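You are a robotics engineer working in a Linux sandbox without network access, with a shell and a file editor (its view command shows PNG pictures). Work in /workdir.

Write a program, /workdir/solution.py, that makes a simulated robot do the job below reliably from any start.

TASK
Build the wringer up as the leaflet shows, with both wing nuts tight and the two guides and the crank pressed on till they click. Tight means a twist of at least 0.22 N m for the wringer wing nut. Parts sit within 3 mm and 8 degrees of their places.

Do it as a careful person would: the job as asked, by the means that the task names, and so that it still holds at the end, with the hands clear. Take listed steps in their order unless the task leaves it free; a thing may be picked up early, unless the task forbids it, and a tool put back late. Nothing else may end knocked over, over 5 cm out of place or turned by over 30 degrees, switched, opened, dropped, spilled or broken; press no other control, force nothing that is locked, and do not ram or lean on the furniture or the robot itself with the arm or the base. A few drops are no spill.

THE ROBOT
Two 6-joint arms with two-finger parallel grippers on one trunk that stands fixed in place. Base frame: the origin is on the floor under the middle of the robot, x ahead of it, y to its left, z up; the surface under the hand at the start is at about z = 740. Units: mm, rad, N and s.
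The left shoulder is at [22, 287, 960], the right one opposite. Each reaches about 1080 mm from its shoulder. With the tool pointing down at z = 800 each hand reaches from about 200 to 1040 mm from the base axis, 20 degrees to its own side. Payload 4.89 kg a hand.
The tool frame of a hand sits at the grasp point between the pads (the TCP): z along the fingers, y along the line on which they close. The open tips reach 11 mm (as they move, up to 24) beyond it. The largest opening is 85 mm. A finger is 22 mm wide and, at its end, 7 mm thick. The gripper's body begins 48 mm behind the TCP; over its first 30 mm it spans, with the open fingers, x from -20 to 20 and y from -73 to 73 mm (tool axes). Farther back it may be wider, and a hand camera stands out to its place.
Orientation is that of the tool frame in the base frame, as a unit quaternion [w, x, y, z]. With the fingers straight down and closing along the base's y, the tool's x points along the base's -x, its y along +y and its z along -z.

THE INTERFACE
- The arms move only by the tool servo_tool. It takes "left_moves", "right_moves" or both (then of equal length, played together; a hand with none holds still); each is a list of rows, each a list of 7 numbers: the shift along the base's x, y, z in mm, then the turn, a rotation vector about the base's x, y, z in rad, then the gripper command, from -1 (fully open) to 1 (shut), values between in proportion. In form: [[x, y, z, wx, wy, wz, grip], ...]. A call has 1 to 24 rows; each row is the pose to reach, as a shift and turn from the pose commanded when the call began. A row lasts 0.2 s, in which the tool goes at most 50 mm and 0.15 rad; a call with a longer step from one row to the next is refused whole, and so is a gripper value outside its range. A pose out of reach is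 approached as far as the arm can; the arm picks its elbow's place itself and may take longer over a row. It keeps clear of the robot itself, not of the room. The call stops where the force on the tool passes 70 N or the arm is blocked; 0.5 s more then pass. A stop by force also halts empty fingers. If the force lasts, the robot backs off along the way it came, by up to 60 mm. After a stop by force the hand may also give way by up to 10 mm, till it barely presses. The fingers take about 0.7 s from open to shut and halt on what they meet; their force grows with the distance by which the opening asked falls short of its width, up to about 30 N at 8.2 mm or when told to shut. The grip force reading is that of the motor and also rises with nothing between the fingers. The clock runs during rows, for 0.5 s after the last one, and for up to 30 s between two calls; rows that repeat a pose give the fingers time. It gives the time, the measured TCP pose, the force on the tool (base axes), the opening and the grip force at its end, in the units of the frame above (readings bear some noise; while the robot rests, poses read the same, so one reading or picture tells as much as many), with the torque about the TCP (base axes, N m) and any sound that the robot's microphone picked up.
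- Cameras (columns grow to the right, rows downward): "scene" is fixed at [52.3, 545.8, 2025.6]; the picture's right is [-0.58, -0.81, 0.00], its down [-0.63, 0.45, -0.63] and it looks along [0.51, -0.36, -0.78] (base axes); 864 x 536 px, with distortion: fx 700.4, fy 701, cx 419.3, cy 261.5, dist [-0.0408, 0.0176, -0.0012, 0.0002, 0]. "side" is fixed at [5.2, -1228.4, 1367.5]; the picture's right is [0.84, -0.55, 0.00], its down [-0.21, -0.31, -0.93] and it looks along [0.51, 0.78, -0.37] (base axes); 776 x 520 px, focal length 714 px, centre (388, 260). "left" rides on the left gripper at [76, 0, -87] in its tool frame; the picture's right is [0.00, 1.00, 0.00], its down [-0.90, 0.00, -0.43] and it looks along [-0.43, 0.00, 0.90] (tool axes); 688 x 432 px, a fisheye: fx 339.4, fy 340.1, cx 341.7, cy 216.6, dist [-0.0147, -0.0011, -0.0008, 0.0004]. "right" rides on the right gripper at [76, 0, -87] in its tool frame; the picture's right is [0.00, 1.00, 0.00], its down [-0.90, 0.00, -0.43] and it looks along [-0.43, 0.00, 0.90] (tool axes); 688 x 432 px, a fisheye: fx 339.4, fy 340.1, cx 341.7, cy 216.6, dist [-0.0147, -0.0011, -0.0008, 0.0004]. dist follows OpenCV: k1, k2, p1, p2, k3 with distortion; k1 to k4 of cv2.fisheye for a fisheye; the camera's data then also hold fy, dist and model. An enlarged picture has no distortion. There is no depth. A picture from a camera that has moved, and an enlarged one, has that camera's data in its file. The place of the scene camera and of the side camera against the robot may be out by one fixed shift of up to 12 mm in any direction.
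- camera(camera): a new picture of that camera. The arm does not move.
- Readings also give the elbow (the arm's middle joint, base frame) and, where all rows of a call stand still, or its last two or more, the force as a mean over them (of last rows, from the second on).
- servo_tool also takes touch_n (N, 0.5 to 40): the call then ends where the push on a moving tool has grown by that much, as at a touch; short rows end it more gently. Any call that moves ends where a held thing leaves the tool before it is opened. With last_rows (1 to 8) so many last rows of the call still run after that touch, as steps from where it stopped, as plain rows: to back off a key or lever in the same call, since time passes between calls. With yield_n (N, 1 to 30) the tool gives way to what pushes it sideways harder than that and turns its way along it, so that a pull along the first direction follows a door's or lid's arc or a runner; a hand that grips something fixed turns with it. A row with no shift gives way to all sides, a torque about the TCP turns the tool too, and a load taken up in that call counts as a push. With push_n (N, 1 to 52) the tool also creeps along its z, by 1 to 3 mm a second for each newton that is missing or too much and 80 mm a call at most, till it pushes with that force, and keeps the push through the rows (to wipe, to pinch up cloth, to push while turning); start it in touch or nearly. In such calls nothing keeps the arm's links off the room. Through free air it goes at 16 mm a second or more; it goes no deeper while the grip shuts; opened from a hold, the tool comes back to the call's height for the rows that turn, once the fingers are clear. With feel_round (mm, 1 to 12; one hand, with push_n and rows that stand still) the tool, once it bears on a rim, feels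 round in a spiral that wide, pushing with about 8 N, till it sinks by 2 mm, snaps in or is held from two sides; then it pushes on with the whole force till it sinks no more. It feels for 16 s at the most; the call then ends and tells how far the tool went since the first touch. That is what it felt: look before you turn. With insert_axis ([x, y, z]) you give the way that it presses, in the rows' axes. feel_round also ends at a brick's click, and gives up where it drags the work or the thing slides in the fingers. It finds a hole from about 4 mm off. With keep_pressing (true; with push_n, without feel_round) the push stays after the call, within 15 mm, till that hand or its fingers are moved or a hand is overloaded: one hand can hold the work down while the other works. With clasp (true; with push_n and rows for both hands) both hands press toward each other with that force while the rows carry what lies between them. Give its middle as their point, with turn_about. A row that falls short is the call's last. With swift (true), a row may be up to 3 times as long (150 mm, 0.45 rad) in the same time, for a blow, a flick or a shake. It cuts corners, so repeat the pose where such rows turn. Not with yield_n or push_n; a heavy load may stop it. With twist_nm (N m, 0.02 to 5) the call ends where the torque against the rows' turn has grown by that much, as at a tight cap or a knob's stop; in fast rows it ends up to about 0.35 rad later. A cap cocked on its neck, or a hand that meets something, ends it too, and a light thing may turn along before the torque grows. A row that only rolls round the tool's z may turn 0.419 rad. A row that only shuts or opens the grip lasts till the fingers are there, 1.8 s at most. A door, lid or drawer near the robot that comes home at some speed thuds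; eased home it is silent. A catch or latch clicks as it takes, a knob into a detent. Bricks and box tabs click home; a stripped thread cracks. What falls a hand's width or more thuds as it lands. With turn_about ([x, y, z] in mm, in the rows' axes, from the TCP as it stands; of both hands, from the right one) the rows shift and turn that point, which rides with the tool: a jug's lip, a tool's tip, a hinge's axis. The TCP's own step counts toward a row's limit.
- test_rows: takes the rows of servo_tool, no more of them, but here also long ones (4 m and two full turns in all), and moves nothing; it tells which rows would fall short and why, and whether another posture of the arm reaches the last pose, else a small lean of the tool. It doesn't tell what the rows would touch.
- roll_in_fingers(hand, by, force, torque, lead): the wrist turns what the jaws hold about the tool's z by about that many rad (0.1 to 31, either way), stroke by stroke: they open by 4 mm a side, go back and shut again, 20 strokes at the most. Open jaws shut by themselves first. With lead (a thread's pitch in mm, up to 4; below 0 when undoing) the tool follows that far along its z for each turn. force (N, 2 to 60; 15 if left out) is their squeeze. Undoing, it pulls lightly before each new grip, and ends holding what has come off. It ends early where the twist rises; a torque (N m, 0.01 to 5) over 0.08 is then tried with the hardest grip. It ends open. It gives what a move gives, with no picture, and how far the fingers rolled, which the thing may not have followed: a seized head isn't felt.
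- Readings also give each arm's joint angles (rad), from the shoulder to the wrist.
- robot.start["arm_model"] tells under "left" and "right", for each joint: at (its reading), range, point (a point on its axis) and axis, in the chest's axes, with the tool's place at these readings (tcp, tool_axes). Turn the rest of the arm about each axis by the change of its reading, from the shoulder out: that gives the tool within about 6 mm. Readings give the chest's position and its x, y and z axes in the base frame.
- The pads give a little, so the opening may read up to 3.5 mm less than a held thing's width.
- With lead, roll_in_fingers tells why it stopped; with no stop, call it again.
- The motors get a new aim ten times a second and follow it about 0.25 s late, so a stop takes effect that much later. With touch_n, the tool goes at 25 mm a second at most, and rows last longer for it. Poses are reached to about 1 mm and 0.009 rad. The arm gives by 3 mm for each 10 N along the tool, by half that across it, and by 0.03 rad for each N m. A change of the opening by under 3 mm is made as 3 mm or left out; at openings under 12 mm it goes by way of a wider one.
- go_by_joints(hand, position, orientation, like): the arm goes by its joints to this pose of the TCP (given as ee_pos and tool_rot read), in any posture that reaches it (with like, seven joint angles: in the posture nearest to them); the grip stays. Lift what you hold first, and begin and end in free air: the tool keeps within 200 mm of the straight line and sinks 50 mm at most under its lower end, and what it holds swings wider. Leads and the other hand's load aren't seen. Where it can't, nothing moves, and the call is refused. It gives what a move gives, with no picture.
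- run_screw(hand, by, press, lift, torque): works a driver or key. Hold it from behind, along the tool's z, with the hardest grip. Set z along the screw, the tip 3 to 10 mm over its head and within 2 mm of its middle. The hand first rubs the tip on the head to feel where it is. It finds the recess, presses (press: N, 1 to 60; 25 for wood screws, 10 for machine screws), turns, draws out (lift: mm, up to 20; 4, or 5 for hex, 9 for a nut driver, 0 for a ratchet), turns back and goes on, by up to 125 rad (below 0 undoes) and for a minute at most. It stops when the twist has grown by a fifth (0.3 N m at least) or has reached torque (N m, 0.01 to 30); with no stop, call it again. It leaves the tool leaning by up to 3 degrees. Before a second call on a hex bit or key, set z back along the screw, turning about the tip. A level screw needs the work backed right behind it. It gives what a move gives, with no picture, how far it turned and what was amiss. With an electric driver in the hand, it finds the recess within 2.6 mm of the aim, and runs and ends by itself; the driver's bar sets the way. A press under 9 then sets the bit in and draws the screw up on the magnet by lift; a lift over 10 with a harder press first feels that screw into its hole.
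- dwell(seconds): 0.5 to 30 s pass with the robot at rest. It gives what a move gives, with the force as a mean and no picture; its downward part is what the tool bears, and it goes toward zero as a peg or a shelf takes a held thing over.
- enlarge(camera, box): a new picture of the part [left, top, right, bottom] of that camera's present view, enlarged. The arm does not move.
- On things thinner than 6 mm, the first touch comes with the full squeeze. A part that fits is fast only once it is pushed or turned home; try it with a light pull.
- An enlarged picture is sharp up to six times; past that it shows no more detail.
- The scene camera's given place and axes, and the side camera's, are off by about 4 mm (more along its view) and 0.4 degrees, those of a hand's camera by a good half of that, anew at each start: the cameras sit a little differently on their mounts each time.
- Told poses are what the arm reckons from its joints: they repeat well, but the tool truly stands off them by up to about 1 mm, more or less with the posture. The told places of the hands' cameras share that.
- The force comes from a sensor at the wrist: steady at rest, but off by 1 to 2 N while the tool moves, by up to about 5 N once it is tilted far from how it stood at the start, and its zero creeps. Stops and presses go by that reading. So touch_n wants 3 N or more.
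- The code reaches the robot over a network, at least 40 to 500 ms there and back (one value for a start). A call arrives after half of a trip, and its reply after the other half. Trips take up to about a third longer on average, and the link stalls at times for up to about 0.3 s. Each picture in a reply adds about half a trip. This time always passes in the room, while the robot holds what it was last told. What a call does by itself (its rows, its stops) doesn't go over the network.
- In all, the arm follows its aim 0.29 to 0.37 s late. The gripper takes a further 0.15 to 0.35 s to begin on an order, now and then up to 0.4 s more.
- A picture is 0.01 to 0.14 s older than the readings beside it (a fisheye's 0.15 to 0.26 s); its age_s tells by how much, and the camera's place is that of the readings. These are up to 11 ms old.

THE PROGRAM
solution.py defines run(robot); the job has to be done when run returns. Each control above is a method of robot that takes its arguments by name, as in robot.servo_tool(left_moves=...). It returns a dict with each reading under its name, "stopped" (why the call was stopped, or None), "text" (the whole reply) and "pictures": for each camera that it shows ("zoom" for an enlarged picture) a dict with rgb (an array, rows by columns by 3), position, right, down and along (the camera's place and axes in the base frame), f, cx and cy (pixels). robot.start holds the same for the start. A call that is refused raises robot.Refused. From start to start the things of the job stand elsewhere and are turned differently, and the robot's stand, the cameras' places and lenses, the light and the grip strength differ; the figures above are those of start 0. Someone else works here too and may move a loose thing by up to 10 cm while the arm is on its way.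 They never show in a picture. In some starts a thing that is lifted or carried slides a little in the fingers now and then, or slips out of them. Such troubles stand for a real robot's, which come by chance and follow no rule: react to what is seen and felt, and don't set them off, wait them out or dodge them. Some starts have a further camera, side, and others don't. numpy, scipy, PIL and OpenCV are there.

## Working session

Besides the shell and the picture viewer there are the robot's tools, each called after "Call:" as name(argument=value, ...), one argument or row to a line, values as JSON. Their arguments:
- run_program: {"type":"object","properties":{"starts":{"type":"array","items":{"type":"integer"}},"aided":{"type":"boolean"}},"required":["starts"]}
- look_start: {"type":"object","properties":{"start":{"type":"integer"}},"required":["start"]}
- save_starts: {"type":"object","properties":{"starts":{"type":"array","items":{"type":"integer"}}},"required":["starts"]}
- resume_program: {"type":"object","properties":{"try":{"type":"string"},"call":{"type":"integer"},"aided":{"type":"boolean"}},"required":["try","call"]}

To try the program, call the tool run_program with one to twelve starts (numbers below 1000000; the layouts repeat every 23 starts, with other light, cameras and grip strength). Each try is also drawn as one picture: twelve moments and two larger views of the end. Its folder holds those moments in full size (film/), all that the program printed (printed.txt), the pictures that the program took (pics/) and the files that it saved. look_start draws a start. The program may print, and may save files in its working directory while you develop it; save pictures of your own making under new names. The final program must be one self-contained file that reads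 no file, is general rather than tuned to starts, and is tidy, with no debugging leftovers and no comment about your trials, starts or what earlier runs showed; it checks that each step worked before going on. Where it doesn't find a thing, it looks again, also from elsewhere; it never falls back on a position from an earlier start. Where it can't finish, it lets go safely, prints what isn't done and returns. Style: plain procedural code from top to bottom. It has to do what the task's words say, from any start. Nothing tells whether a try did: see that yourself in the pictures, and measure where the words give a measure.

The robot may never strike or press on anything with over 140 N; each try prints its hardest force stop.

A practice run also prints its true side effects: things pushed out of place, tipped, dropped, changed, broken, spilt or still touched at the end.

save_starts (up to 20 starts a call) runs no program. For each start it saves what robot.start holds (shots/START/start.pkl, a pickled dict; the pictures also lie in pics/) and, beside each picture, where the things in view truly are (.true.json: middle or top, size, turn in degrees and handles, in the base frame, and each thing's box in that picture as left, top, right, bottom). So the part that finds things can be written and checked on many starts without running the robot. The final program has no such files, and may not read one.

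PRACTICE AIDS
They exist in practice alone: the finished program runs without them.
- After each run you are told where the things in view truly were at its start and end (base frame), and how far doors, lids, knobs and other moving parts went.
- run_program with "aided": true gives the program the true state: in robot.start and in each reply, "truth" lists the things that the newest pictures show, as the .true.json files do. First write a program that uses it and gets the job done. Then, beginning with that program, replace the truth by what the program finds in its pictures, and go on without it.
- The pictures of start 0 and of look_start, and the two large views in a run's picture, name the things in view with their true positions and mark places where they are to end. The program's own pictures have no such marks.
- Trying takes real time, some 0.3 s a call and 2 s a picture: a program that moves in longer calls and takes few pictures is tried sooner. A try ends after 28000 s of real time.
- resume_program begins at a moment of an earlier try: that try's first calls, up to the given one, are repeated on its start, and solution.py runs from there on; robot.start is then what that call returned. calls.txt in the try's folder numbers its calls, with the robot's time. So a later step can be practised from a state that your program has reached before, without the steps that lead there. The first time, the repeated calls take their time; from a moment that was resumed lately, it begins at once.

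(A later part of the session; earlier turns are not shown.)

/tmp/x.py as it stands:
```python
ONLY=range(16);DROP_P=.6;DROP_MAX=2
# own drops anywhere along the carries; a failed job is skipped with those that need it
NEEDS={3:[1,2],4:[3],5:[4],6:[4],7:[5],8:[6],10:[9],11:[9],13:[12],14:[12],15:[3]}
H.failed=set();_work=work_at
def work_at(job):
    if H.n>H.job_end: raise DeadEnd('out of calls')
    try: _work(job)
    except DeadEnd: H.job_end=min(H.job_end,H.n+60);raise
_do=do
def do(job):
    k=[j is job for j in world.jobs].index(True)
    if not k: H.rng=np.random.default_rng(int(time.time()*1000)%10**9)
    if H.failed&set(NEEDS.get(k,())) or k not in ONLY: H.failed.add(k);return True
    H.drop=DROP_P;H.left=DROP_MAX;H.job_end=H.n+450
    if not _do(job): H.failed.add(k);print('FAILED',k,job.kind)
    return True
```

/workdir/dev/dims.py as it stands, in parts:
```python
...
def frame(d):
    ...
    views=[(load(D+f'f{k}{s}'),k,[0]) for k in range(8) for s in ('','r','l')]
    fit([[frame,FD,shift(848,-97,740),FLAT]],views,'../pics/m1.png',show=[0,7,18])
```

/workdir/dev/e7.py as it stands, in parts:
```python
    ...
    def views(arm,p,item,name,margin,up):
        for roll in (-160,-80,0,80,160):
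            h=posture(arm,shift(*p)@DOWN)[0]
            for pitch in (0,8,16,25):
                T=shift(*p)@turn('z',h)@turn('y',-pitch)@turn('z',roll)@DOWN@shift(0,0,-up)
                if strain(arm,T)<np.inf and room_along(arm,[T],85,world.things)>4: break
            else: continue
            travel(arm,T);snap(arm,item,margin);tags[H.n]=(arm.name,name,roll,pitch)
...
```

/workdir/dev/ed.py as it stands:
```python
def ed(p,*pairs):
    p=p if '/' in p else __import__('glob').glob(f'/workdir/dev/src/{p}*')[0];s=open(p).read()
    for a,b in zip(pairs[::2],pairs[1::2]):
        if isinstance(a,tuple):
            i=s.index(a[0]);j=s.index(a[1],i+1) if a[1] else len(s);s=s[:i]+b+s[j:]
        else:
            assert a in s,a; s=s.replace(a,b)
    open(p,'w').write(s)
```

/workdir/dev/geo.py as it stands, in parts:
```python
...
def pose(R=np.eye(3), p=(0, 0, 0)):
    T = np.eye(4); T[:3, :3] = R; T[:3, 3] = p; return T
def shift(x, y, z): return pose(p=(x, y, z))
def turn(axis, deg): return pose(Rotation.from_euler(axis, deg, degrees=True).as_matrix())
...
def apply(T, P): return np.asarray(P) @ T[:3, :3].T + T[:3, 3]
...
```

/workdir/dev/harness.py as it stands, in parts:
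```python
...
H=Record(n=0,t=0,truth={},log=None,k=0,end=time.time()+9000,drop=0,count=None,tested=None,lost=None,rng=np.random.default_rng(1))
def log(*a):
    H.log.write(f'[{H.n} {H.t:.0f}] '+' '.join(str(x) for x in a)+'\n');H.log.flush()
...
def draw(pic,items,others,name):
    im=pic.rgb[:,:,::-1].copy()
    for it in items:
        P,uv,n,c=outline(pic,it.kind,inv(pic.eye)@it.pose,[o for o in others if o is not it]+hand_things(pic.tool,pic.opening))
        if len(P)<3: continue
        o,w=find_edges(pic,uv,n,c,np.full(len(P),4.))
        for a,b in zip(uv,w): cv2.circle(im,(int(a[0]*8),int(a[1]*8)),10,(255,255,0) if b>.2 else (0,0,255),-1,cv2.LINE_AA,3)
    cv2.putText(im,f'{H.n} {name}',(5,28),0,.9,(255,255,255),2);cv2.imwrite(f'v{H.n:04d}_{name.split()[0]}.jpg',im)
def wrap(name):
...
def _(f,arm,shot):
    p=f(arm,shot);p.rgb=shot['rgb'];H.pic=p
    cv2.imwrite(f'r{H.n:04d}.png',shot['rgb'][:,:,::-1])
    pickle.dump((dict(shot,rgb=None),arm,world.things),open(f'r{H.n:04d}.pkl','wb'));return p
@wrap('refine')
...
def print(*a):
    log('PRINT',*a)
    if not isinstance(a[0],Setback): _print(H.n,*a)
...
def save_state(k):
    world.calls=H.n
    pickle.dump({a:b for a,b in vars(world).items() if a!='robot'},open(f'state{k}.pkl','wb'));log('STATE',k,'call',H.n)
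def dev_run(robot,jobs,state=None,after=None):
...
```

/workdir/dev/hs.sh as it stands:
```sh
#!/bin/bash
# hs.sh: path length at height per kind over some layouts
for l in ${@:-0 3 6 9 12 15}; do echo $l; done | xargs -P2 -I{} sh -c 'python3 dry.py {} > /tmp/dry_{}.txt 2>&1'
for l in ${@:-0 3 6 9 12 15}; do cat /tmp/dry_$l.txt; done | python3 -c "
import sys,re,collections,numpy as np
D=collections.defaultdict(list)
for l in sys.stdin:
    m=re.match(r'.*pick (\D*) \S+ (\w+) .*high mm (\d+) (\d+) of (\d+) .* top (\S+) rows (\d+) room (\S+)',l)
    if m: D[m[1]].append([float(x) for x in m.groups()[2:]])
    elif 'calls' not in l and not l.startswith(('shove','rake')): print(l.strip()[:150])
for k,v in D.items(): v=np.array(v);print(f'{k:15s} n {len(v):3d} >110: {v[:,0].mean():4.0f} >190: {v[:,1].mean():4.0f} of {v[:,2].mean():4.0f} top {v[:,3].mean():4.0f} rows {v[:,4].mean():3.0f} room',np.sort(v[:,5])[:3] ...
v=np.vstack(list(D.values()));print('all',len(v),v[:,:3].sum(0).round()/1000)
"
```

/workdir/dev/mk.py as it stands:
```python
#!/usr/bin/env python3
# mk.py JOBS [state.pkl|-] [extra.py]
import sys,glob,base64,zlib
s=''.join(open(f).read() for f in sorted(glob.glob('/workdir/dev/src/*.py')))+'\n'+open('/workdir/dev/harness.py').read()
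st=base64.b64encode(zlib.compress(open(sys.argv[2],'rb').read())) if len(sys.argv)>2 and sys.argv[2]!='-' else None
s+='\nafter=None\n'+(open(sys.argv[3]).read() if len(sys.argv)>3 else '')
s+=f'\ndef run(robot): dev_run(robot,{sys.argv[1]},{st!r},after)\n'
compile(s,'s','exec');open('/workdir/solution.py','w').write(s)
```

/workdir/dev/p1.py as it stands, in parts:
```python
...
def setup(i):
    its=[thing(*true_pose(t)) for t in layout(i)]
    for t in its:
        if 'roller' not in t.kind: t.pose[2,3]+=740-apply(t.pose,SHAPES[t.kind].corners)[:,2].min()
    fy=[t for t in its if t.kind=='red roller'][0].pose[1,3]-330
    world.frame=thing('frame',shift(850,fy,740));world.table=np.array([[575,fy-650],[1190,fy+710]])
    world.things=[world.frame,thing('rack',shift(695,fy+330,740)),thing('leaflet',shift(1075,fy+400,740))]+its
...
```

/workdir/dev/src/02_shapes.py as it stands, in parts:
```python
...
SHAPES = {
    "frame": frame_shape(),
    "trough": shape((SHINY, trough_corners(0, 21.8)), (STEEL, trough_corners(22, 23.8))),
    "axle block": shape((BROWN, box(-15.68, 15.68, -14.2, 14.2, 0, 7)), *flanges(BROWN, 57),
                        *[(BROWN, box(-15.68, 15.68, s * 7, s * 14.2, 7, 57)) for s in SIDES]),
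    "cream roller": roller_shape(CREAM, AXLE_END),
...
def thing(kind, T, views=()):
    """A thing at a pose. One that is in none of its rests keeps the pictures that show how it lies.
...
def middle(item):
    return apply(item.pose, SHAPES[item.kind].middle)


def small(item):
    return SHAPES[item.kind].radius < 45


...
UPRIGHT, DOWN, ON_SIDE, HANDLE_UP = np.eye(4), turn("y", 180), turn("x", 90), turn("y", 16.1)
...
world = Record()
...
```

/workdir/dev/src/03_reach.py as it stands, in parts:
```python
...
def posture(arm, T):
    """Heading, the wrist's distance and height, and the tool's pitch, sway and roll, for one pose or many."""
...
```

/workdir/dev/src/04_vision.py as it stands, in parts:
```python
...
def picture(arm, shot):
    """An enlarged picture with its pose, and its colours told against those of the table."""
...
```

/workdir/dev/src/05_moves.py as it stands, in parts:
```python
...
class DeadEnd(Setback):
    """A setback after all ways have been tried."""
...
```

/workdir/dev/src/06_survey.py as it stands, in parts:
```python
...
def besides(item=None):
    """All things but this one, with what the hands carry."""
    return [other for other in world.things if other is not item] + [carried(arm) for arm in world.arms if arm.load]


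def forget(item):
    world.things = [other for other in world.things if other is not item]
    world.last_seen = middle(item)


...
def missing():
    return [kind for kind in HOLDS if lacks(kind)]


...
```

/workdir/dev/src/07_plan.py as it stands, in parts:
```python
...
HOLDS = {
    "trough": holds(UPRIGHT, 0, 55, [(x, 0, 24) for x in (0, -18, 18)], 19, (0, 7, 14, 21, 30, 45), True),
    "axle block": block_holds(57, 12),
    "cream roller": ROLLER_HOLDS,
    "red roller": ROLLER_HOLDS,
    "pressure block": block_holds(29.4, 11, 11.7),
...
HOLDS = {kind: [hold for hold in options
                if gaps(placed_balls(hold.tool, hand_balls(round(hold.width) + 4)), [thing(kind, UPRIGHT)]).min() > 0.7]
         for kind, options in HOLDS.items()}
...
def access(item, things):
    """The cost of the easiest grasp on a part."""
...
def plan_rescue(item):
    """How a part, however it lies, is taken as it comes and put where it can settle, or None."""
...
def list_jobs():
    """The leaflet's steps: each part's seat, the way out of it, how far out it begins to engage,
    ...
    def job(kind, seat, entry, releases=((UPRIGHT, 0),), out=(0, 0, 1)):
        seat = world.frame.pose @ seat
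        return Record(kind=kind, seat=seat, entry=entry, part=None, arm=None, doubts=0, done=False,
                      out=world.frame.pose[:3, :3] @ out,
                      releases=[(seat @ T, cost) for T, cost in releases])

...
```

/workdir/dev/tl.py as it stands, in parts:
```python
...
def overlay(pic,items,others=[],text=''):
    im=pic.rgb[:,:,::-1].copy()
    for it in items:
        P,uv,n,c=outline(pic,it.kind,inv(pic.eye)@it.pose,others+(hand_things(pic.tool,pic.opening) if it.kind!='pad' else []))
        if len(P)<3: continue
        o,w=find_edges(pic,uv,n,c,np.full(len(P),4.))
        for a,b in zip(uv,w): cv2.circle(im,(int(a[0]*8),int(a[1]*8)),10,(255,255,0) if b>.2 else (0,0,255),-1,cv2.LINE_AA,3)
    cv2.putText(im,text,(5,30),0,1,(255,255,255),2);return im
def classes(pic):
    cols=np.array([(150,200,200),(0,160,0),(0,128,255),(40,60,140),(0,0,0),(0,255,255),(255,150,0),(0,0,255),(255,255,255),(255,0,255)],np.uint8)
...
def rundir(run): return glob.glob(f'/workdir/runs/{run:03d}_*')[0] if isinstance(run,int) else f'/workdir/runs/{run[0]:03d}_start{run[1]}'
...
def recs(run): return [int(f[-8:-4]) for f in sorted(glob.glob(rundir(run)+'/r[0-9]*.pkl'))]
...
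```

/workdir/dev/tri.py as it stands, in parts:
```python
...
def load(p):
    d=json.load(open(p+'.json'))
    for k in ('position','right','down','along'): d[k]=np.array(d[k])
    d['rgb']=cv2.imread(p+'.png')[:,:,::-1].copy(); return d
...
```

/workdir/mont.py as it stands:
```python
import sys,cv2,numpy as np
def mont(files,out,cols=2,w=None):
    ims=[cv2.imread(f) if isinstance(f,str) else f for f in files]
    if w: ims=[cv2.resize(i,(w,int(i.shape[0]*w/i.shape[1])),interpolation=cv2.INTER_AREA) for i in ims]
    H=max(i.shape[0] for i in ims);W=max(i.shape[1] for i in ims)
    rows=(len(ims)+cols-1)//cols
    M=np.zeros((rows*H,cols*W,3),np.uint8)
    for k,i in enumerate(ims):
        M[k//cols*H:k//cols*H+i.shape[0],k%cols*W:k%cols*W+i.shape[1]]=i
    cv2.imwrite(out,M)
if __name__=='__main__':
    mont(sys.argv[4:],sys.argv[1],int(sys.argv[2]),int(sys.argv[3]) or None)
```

```bash
cd /workdir; for d in runs/*; do n=$(ls $d | wc -l); [ $n -gt 0 ] && echo -n "$d:$n "; done | cut -c1-1500; echo; du -sh . ; ls dev | wc -l; ls bak; ls shots | wc -l; cat dev/ev.sh dev/seg.sh dev/odd.sh dev/drops.py
```

```text
runs/002_start0:5 runs/003_start0:90 runs/004_start0:92 runs/005_start10:77 runs/005_start11:77 runs/005_start14:77 runs/005_start17:77 runs/005_start23:77 runs/005_start8:77 runs/006_start0:41 runs/006_start10:41 runs/007_start6:133 runs/008_start29:163 runs/009_start29:6 runs/010_start29:252 runs/011_start29:86 runs/012_start29:60 runs/013_start29:43 runs/014_start0:163 runs/014_start10:151 runs/014_start29:163 runs/015_start52:157 runs/016_start52:37 runs/017_start52:261 runs/018_start52:104 runs/019_start18:289 runs/019_start52:551 runs/020_start18:118 runs/020_start52:132 runs/021_start18:219 runs/021_start52:302 runs/022_start52:14 runs/023_start52:21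 runs/024_start46:748 runs/024_start48:801 runs/024_start54:770 runs/024_start57:998 runs/024_start62:602 runs/024_start63:429 runs/025_start54:6 runs/026_start54:8 runs/027_start24:368 runs/027_start26:572 runs/027_start27:676 runs/027_start28:563 runs/027_start30:673 runs/027_start32:689 runs/027_start36:593 runs/027_start37:1277 runs/027_start75:167 runs/028_start41:100 runs/028_start60:487 runs/028_start69:90 runs/028_start98:94 runs/029_start38:377 runs/029_start47:561 runs/029_start83:505 runs/030_start103:842 runs/030_start104:631 runs/030_start107:686 runs/030_start108:709 runs/030_start92:667 runs/030_start94:662 runs/030_start95:604 runs/030_start96:381 runs/030_start97:604 runs/031_start103:179 runs/031_start107:186 runs/031_start29:167 runs/031_start96:159 runs/032_start107:430 runs/032_start108:383 runs/032_sta

8.1G	.
87
src_037
src_041
src_041b
23
#!/bin/bash
# ev.sh RUN_START [from] [to]: events only   (e.g. ev.sh 38_155)
r=${1%%_*}; s=${1#*_}
awk -F'[][ ]' -v a=${2:-0} -v b=${3:-99999} '$2>=a && $2<=b' /workdir/runs/$(printf %03d $r)_start$s/log.txt | grep -E "=====|PICK|SHOVE|PRINT|DROP|AFTER" | sed -e 's/^\[\([0-9]*\) [0-9]*\]/\1/' -e 's/ \[\[.*//' -e 's/PRINT //' -e 's/  */ /g' -e 's/\. / /g' -e 's/\.\]/]/g' -e 's/\[ /[/g'
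#!/bin/bash
# seg.sh RUN_START from to [width]
r=${1%%_*}; s=${1#*_}
awk -F'[][ ]' -v a=$2 -v b=$3 '$2>=a && $2<=b' /workdir/runs/$(printf %03d $r)_start$s/log.txt | sed -e 's/^\[\([0-9]*\) [0-9]*\]/\1/' -e "s/servo {'touch_n': \([0-9]*\)}/t\1/" -e 's/array//g' -e 's/,//g' -e 's/  */ /g' -e 's/\[ /[/g' -e 's/ \]/]/g' | cut -c1-${4:-170}
#!/bin/bash
# odd.sh RUN: setbacks of all starts of a run, one line each
for d in /workdir/runs/$(printf %03d $1)_start*; do s=${d##*start}; echo -n "== $s: "; /workdir/dev/ev.sh $1_$s | grep -v "PICK [a-z]\|=====\|real" | cut -c1-90 | awk '{printf "%s; ", $0} END {print ""}' | sed 's/the //g; s/ out of fingers//g; s/lies otherwise than planned for/otherwise/g' | cut -c1-${2:-900}; donecat: dev/drops.py: No such file or directory
```

```bash
cd /workdir; for d in runs/03[2-9]* runs/04*; do n=$(ls $d | wc -l); [ $n -gt 0 ] && echo -n "${d#runs/}:$n "; done; echo; ls dev | tr '\n' ' '; df -h . | tail -1
```

```text
032_start107:430 032_start108:383 032_start92:543 032_start95:407 038_start116:220 038_start119:216 038_start120:227 038_start124:216 038_start127:271 038_start128:795 038_start129:234 038_start133:219 038_start155:617 038_start157:575 039_start162:4 039_start164:4 039_start165:4 039_start166:4 039_start167:4 039_start168:4 039_start170:4 039_start171:4 039_start172:4 039_start20:4 039_start21:4 039_start22:4 
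_p.py c1.py c2.py c3.py c4.py c5.py cal.pkl cal2.pkl col.pkl d2.py dims.py dry.py e1.py e10.py e11.py e12.py e13.py e14.py e15.py e16.py e17.py e2.py e3.py e4.py e5.py e6.py e7.py e8.py e9.py ed.py ev.sh f1.py f2.py f3.py f4.py fitdims.py geo.py harness.py k1.py lay.py lay2.py lg.sh lib0.py mk.py mk.sh mkstate.py odd.sh p1.py p10.py p11.py p12.py p2.py p3.py p4.py p5.py p6.py p7.py p8.py p9.py pp.py seg.sh slides.py src t1.py t10.py t11.py t12.py t13.py t14.py t15.py t16.py t17.py t18.py t19.py t2.py t20.py t21.py t3.py t4.py t5.py t6.py t7.py t8.py t9.py tl.py tri.py tries.py /dev/vda        252G  9.5G   72G  12% /
```

```bash
cd /workdir; ls bak/*/ | tr '\n' ' '; echo; wc -l dev/src/* | tail -1; grep -c "locate" dev/harness.py dev/dry.py; grep -n "DROP" dev/harness.py | cut -c1-80; diff <(cat bak/src_037/*.py) solution.py | wc -l; ls runs/030_start92 | sed 's/[0-9]\+/N/g' | sort | uniq -c; cat dev/mk.sh
```

```text
bak/src_037/: 01_head.py 02_shapes.py 03_reach.py 04_vision.py 05_moves.py 06_survey.py 07_plan.py 08_handle.py 09_fit.py 10_run.py  bak/src_041/:  bak/src_041b/: 
  2242 total
dev/harness.py:2
dev/dry.py:1
19:                        log('DROP',a.load.kind,((C.min(0)+C.max(0))/2)[:2].ro
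0
      1 calls.txt
      1 film.png
      1 log.txt
      1 printed.txt
    250 rN.pkl
    250 rN.png
      1 solution.py
     17 stateN.pkl
     16 vN_f.jpg
     24 vN_l.jpg
     62 vN_m.jpg
     21 vN_r.jpg
     22 vN_t.jpg
#!/bin/bash
cd /workdir/dev; cat src/*.py "$@" > ../solution.py
```

```bash
cd /workdir; grep -n "runs/\|rundir\|rec(" dev/p1.py dev/dry.py | head -5
find runs -maxdepth 2 -type f \( -name 'r[0-9]*.png' -o -name 'r[0-9]*.pkl' -o -name 'v[0-9]*.jpg' -o -name 'state[1-9]*.pkl' \) -not -path 'runs/038_*' -delete
du -sh . runs shots pics; find . -type f | wc -l
cp dev/src/*.py bak/src_041b/; rmdir bak/src_041
cat > dev/e18.py <<'E'
# own drops anywhere along the carries; a failed job is skipped with those that need it
NEEDS={3:[1,2],4:[3],5:[4],6:[4],7:[5],8:[6],10:[9],11:[9],13:[12],14:[12],15:[3]}
H.failed=set();_work=work_at
def work_at(job):
    if H.n>H.job_end: raise DeadEnd('out of calls')
    try: _work(job)
    except DeadEnd: H.job_end=min(H.job_end,H.n+60);raise
_do=do
def do(job):
    k=[j is job for j in world.jobs].index(True)
    if not k: H.rng=np.random.default_rng(int(time.time()*1000)%10**9)
    if H.failed&set(NEEDS.get(k,())) or k not in ONLY: H.failed.add(k);return True
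    H.drop=DROP_P;H.left=DROP_MAX;H.job_end=H.n+450
    if not _do(job): H.failed.add(k);print('FAILED',k,job.kind)
    return True
E
sed -i 's/PICK|SHOVE|PRINT|DROP|AFTER/PICK|SHOVE|PRINT|DROP|AFTER|STUDY|AT SEAT/' dev/ev.sh
```

```text
1.9G	.
5145
```

```bash
cd /workdir; du -sh runs/* | sort -h | tail -4; du -sh runs shots pics dev; ls runs/010_start29 runs/024_start46| sed 's/[0-9]\+/N/g' | sort | uniq -c; sed -n '1,/if __name__/p' dev/p1.py
```

```text
184M	runs/038_start129
192M	runs/038_start157
216M	runs/038_start128
233M	runs/038_start155
1.8G	runs
143M	shots
4.8M	pics
1.2M	dev
      1 
      2 calls.txt
      2 film.png
      2 log.txt
      2 printed.txt
      2 runs/N_startN:
      2 solution.py
      2 stateN.pkl
from tl import *
import time,pickle
world.table_z=740;world.surveyed=True
world.arms=[Record(name=h,side=s,base=np.array([60,420*s,960.]),load=None) for h,s in(('left',1),('right',-1))]
def setup(i):
    its=[thing(*true_pose(t)) for t in layout(i)]
    for t in its:
        if 'roller' not in t.kind: t.pose[2,3]+=740-apply(t.pose,SHAPES[t.kind].corners)[:,2].min()
    fy=[t for t in its if t.kind=='red roller'][0].pose[1,3]-330
    world.frame=thing('frame',shift(850,fy,740));world.table=np.array([[575,fy-650],[1190,fy+710]])
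    world.things=[world.frame,thing('rack',shift(695,fy+330,740)),thing('leaflet',shift(1075,fy+400,740))]+its
if __name__=='__main__':
```

```bash
cd /workdir/dev; cat > /tmp/p.py <<'E'
exec(open('ed.py').read())
ed('./harness.py',"""cv2.imwrite(f'r{H.n:04d}.png',shot['rgb'][:,:,::-1])
    pickle.dump((dict(shot,rgb=None),arm,world.things),open(f'r{H.n:04d}.pkl','wb'));return p""",
"""if getattr(world,'surveyed',0) and (missing() or sys._getframe(3).f_code.co_name in('study','in_seat','measure')):
        a=Record(**{**vars(arm),'load':None});its=[Record(**{**vars(t),'views':[]}) for t in world.things]
        with open('recs.pkl','ab') as o: pickle.dump((H.n,dict(shot,rgb=cv2.imencode('.jpg',shot['rgb'],[1,93])[1]),a,its),o)
    return p""",
"""cv2.imwrite(f'v{H.n:04d}_{name.split()[0]}.jpg',im)""","""
    with open('views.pkl','ab') as o: pickle.dump((H.n,name,cv2.imencode('.jpg',cv2.resize(im,None,fx=.55,fy=.55,interpolation=3),[1,75])[1]),o)""",
"""(255,255,255),2);
""","""(255,255,255),2)
""",
"""    pickle.dump({a:b for a,b in vars(world).items() if a!='robot'},open(f'state{k}.pkl','wb'));log('STATE',k,'call',H.n)""",
"""    if not k: pickle.dump({a:b for a,b in vars(world).items() if a!='robot'},open(f'state{k}.pkl','wb'))
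    log('STATE',k,'call',H.n)""")
E
python3 /tmp/p.py; cat >> tl.py <<'E'
def stream(f):
    with open(f,'rb') as o:
        while True:
            try: yield pickle.load(o)
            except Exception: return
def shots(run,a,b):
    """recorded pictures (call, pic, things) of runs from 042 on"""
    d=rundir(run);vars(world).update(pickle.load(open(d+'/state0.pkl','rb')))
    for n,shot,arm,its in stream(d+'/recs.pkl'):
        if a<=n<=b:
            shot['rgb']=cv2.imdecode(shot['rgb'],1);pic=picture(arm,shot);pic.rgb=shot['rgb'];yield n,pic,its
E
cat > vv.py <<'E'
# vv.py RUN_START from to [name filter] [cols] [width]: montage of the overlays (filter 'raw' = recorded pictures) to pics/m1.png
from tl import *
r,s=map(int,sys.argv[1].split('_'));a,b=int(sys.argv[2]),int(sys.argv[3]);f=(sys.argv[4:] or [''])[0];d=rundir((r,s))
if f=='raw': ims=[cv2.putText(cv2.imdecode(x['rgb'],1)[:,:,::-1].copy(),str(n),(5,28),0,1,(255,255,255),2) for n,x,_,_ in stream(d+'/recs.pkl') if a<=n<=b]
else: ims=[cv2.imdecode(x,1) for n,name,x in stream(d+'/views.pkl') if a<=n<=b and __import__('re').match(f,name)]
mont(ims[:24],'../pics/m1.png',int((sys.argv[5:] or [4])[0]),int((sys.argv[6:] or [300])[0]));print(len(ims))
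E
cat > p14.py <<'E'
# rescue planning for odd poses
exec(open('p1.py').read().split("if __name__")[0])
def lay(kind,R,x,y,z=740):
    T=shift(x,y)@R@shift(*-SHAPES[kind].middle);return thing(kind,shift(z=z-apply(T,SHAPES[kind].corners)[:,2].min())@T,[1])
setup(3);world.tried=[];world.jobs=list_jobs();fy=world.frame.pose[1,3]
world.things=[t for t in world.things if t.kind not in HOLDS]+[thing(j.kind,j.seat) for j in world.jobs[:10]]
for t in world.things[3:]: t.fitted=True
for kind,R,x,y,z in [('feed board',turn('z',yaw)@ON_SIDE,700,fy-100,740) for yaw in(5,50,97)]+[('feed board',turn('z',90)@ON_SIDE,760,fy,740),('feed board',turn('z',90)@turn('x',40),757,fy,740),
   ('crank',turn('z',30)@DOWN,800,fy-250,740),('crank',turn('z',200)@turn('y',150),900,fy-250,740),('yoke',turn('z',80)@turn('x',80),700,fy-100,740),('cream roller',turn('z',30)@turn('x',80),700,fy-200,740),
   ('trough',turn('z',70)@ON_SIDE,700,fy-100,740),('wing nut',turn('x',60),760,fy,740),('axle block',turn('x',30),750,fy+50,740),('guide',turn('x',80),800,fy-135,752),('spring',ON_SIDE,850,fy,955)]:
    it=lay(kind,R,x,y,z);world.things.append(it);t=time.time();s=plan_rescue(it)
    print(kind,round(access(it,besides(it)),1),s and (s.arm.name,round(s.cost,1),round(s.hold.width,1),[posture(s.arm,T@s.grasp)[3:].round() for T in (it.pose,s.goal)],s.grasp[:3,3].round(),middle(thing(kind,s.goal)).round(),s.goal[2,:3]),round(time.time()-t,1));forget(it)
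E
python3 p14.py
```

```text
feed board inf None 0.0
feed board inf ('right', np.float64(1.3), np.float64(12.0), [array([-13., -11.,  41.]), array([ 14., -35.,  47.])], array([ 6., 18.,  6.]), array([ 765., -410.,  763.]), array([-0.  ,  0.83,  0.56])) 0.3
feed board inf ('left', np.float64(1.3), np.float64(12.0), [array([ 11., -13., -47.]), array([ 37.,   9., -54.])], array([ 6., 18.,  6.]), array([ 665., -150.,  763.]), array([0.  , 0.83, 0.56])) 0.3
feed board inf ('left', np.float64(3.7), np.float64(19.1), [array([ 12., -12., -44.]), array([ 42.,   8., -44.])], array([ 6., 22.,  5.]), array([ 665., -150.,  763.]), array([-0.  ,  0.83,  0.56])) 0.7
feed board inf ('right', np.float64(4.8), np.float64(24.7), [array([ 1., 17., 85.]), array([  9.,  25., 120.])], array([-6., 23., 22.]), array([ 765., -530.,  755.]), array([0.  , 0.34, 0.94])) 0.3
crank 1.4 ('right', np.float64(1.4), np.float64(13.7), [array([ 0.,  0., 39.]), array([-27.,  22.,  55.])], array([37.,  0.,  2.]), array([ 765., -410.,  780.]), array([-0.02,  0.56, -0.83])) 0.3
crank inf ('right', np.float64(1.4), np.float64(13.7), [array([ 0.,  0., 27.]), array([  9., -33.,  20.])], array([28.,  0.,  4.]), array([ 765., -410.,  790.]), array([-0.44,  0.56, -0.7 ])) 0.3
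yoke inf ('left', np.float64(1.5), np.float64(13.1), [array([  7., -16., -65.]), array([ 38.,  -3., -71.])], array([ 6., 17.,  7.]), array([ 665., -150.,  771.]), array([-0.  ,  0.71,  0.7 ])) 0.3
cream roller 0.0 ('right', np.float64(4.7), np.float64(40.0), [array([  0.,  -0., -55.]), array([ -7.,   7., -48.])], array([-0., 18.,  2.]), array([ 765., -410.,  763.]), array([0., 1., 0.])) 0.3
trough inf ('right', np.float64(2.7), np.float64(23.8), [array([ 0.,  0., 67.]), array([34., -7., 80.])], array([-0., 18., 12.]), array([ 765., -410.,  772.]), array([-0.  ,  0.83,  0.56])) 0.3
wing nut 3.4 ('right', np.float64(3.4), np.float64(20.8), [array([  0.,  -0., -11.]), array([ 0.,  0., 10.])], array([ 0., 15., 16.]), array([ 765., -410.,  754.]), array([0.  , 0.87, 0.5 ])) 0.3
axle block 0.1 ('left', np.float64(3.7), np.float64(31.4), [array([  0.,  -0., -62.]), array([ -3., -30., -96.])], array([ 0.,  9., 41.]), array([865., 230., 771.]), array([0., 0., 1.])) 0.1
guide inf ('right', np.float64(5.9), np.float64(37.6), [array([26., 23., 38.]), array([20., 28., 51.])], array([-9., 13., 24.]), array([ 765., -410.,  756.]), array([0.  , 0.98, 0.17])) 3.3
spring 7.5 ('right', np.float64(3.0), np.float64(18.9), [array([ 0.,  0., 80.]), array([ -0.,   0., 111.])], array([ 0., 18., 16.]), array([ 865., -590.,  752.]), array([0., 1., 0.])) 4.8
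```

```bash
cd /workdir/dev; find ../runs -maxdepth 2 -type f \( -name 'r[0-9]*.png' -o -name 'r[0-9]*.pkl' -o -name 'v[0-9]*.jpg' -o -name 'state[1-9]*.pkl' \) -delete; du -sh ..
(echo "ONLY=[0,1,3,2,12];DROP_P=1;DROP_MAX=1"; cat e18.py) > /tmp/x.py; ./mk.py 'range(16)' - /tmp/x.py
```

```text
506M	..
```

Call:
run_program(
  starts=[200,203],
  aided=true,
)

```text
start 200: the program ran to its end; ended at 1538 s after 585 calls; force stops 0; side effects: wringer fork1 on the floor; picture: runs/042_start200/film.png
truly, at the start (base frame, mm): drip trough middle [687.0, -96.0, 752.0], turned 122.0 degrees; forked axle block middle [862.0, -529.0, 768.0], turned -1.0 degrees; forked axle block middle [778.0, -358.0, 768.0], turned -159.0 degrees; cream driven roller middle [658.0, 166.0, 766.0], turned 180.0 degrees; red top roller middle [732.0, 180.0, 766.0], turned 0.0 degrees; pale pressure block middle [710.0, -426.0, 760.0], turned 95.0 degrees; pale pressure block middle [732.0, -562.0, 760.0], turned 121.0 degrees; steel coil spring middle [822.0, -635.0, 756.0], turned 155.0 degrees; steel coil spring middle [1053.0, -274.0, 756.0], turned -93.0 degrees; green top yoke middle [842.0, 170.0, 746.0], turned -104.0 degrees; beech feed board middle [973.0, -108.0, 746.0], turned 77.0 degrees; wringer wing nut middle [661.0, -230.0, 748.0], turned -75.0 degrees; wringer wing nut middle [926.0, -257.0, 748.0], turned 105.0 degrees; black cloth guide middle [944.0, -549.0, 751.0], turned -67.0 degrees; black cloth guide middle [983.0, -366.0, 751.0], turned -29.0 degrees; wringer crank middle [879.0, -424.0, 753.0], turned 1.0 degrees
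truly, at the end (base frame, mm): drip trough middle [850.0, -150.0, 764.0], turned -90.0 degrees; forked axle block middle [850.0, -31.0, 850.0], turned 90.0 degrees; forked axle block middle [231.0, 370.0, 16.0], turned 173.0 degrees; cream driven roller middle [658.0, 166.0, 766.0], turned 180.0 degrees; red top roller middle [732.0, 180.0, 766.0], turned 0.0 degrees; pale pressure block middle [710.0, -426.0, 760.0], turned 95.0 degrees; pale pressure block middle [732.0, -562.0, 760.0], turned 121.0 degrees; steel coil spring middle [822.0, -635.0, 756.0], turned 155.0 degrees; steel coil spring middle [1053.0, -274.0, 756.0], turned -93.0 degrees; green top yoke middle [842.0, 170.0, 746.0], turned -104.0 degrees; beech feed board middle [794.0, -151.0, 844.0], turned 90.0 degrees; wringer wing nut middle [661.0, -230.0, 748.0], turned -75.0 degrees; wringer wing nut middle [788.0, -428.0, 749.0], turned 133.0 degrees; black cloth guide middle [1000.0, -592.0, 751.0], turned -79.0 degrees; black cloth guide middle [983.0, -366.0, 751.0], turned -29.0 degrees; wringer crank middle [877.0, -426.0, 753.0], turned 4.0 degrees
472 FAILED 2 axle block
585 real 1635 cpu 347

start 203: the program ran to its end; ended at 1766 s after 647 calls; force stops 0; side effects: wringer fork1 on the floor; picture: runs/042_start203/film.png
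truly, at the start (base frame, mm): drip trough middle [674.0, -29.0, 752.0], turned 35.0 degrees; forked axle block middle [1008.0, -246.0, 768.0], turned -95.0 degrees; forked axle block middle [702.0, -402.0, 768.0], turned 38.0 degrees; cream driven roller middle [658.0, 216.0, 766.0], turned 180.0 degrees; red top roller middle [732.0, 230.0, 766.0], turned 0.0 degrees; pale pressure block middle [701.0, -266.0, 760.0], turned -155.0 degrees; pale pressure block middle [1045.0, -436.0, 760.0], turned -54.0 degrees; steel coil spring middle [635.0, -246.0, 756.0], turned 32.0 degrees; steel coil spring middle [642.0, -297.0, 756.0], turned 53.0 degrees; green top yoke middle [866.0, 307.0, 746.0], turned -77.0 degrees; beech feed board middle [1013.0, -111.0, 746.0], turned -129.0 degrees; wringer wing nut middle [639.0, -346.0, 748.0], turned -40.0 degrees; wringer wing nut middle [668.0, -146.0, 748.0], turned 84.0 degrees; black cloth guide middle [915.0, -292.0, 751.0], turned 61.0 degrees; black cloth guide middle [834.0, -426.0, 751.0], turned -134.0 degrees; wringer crank middle [824.0, -307.0, 753.0], turned -10.0 degrees
truly, at the end (base frame, mm): drip trough middle [850.0, -100.0, 764.0], turned 90.0 degrees; forked axle block middle [850.0, 19.0, 850.0], turned -90.0 degrees; forked axle block middle [-925.0, -537.0, 16.0], turned -28.0 degrees; cream driven roller middle [658.0, 216.0, 766.0], turned 180.0 degrees; red top roller middle [732.0, 230.0, 766.0], turned 0.0 degrees; pale pressure block middle [701.0, -266.0, 760.0], turned -155.0 degrees; pale pressure block middle [1045.0, -436.0, 760.0], turned -54.0 degrees; steel coil spring middle [635.0, -246.0, 756.0], turned 32.0 degrees; steel coil spring middle [642.0, -297.0, 756.0], turned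 53.0 degrees; green top yoke middle [866.0, 307.0, 746.0], turned -77.0 degrees; beech feed board middle [794.0, -100.0, 844.0], turned 90.0 degrees; wringer wing nut middle [639.0, -346.0, 748.0], turned -40.0 degrees; wringer wing nut middle [668.0, -146.0, 748.0], turned 84.0 degrees; black cloth guide middle [887.0, -283.0, 751.0], turned 178.0 degrees; black cloth guide middle [834.0, -426.0, 751.0], turned -134.0 degrees; wringer crank middle [824.0, -307.0, 753.0], turned -10.0 degrees
544 FAILED 2 axle block
647 real 1641 cpu 205
```

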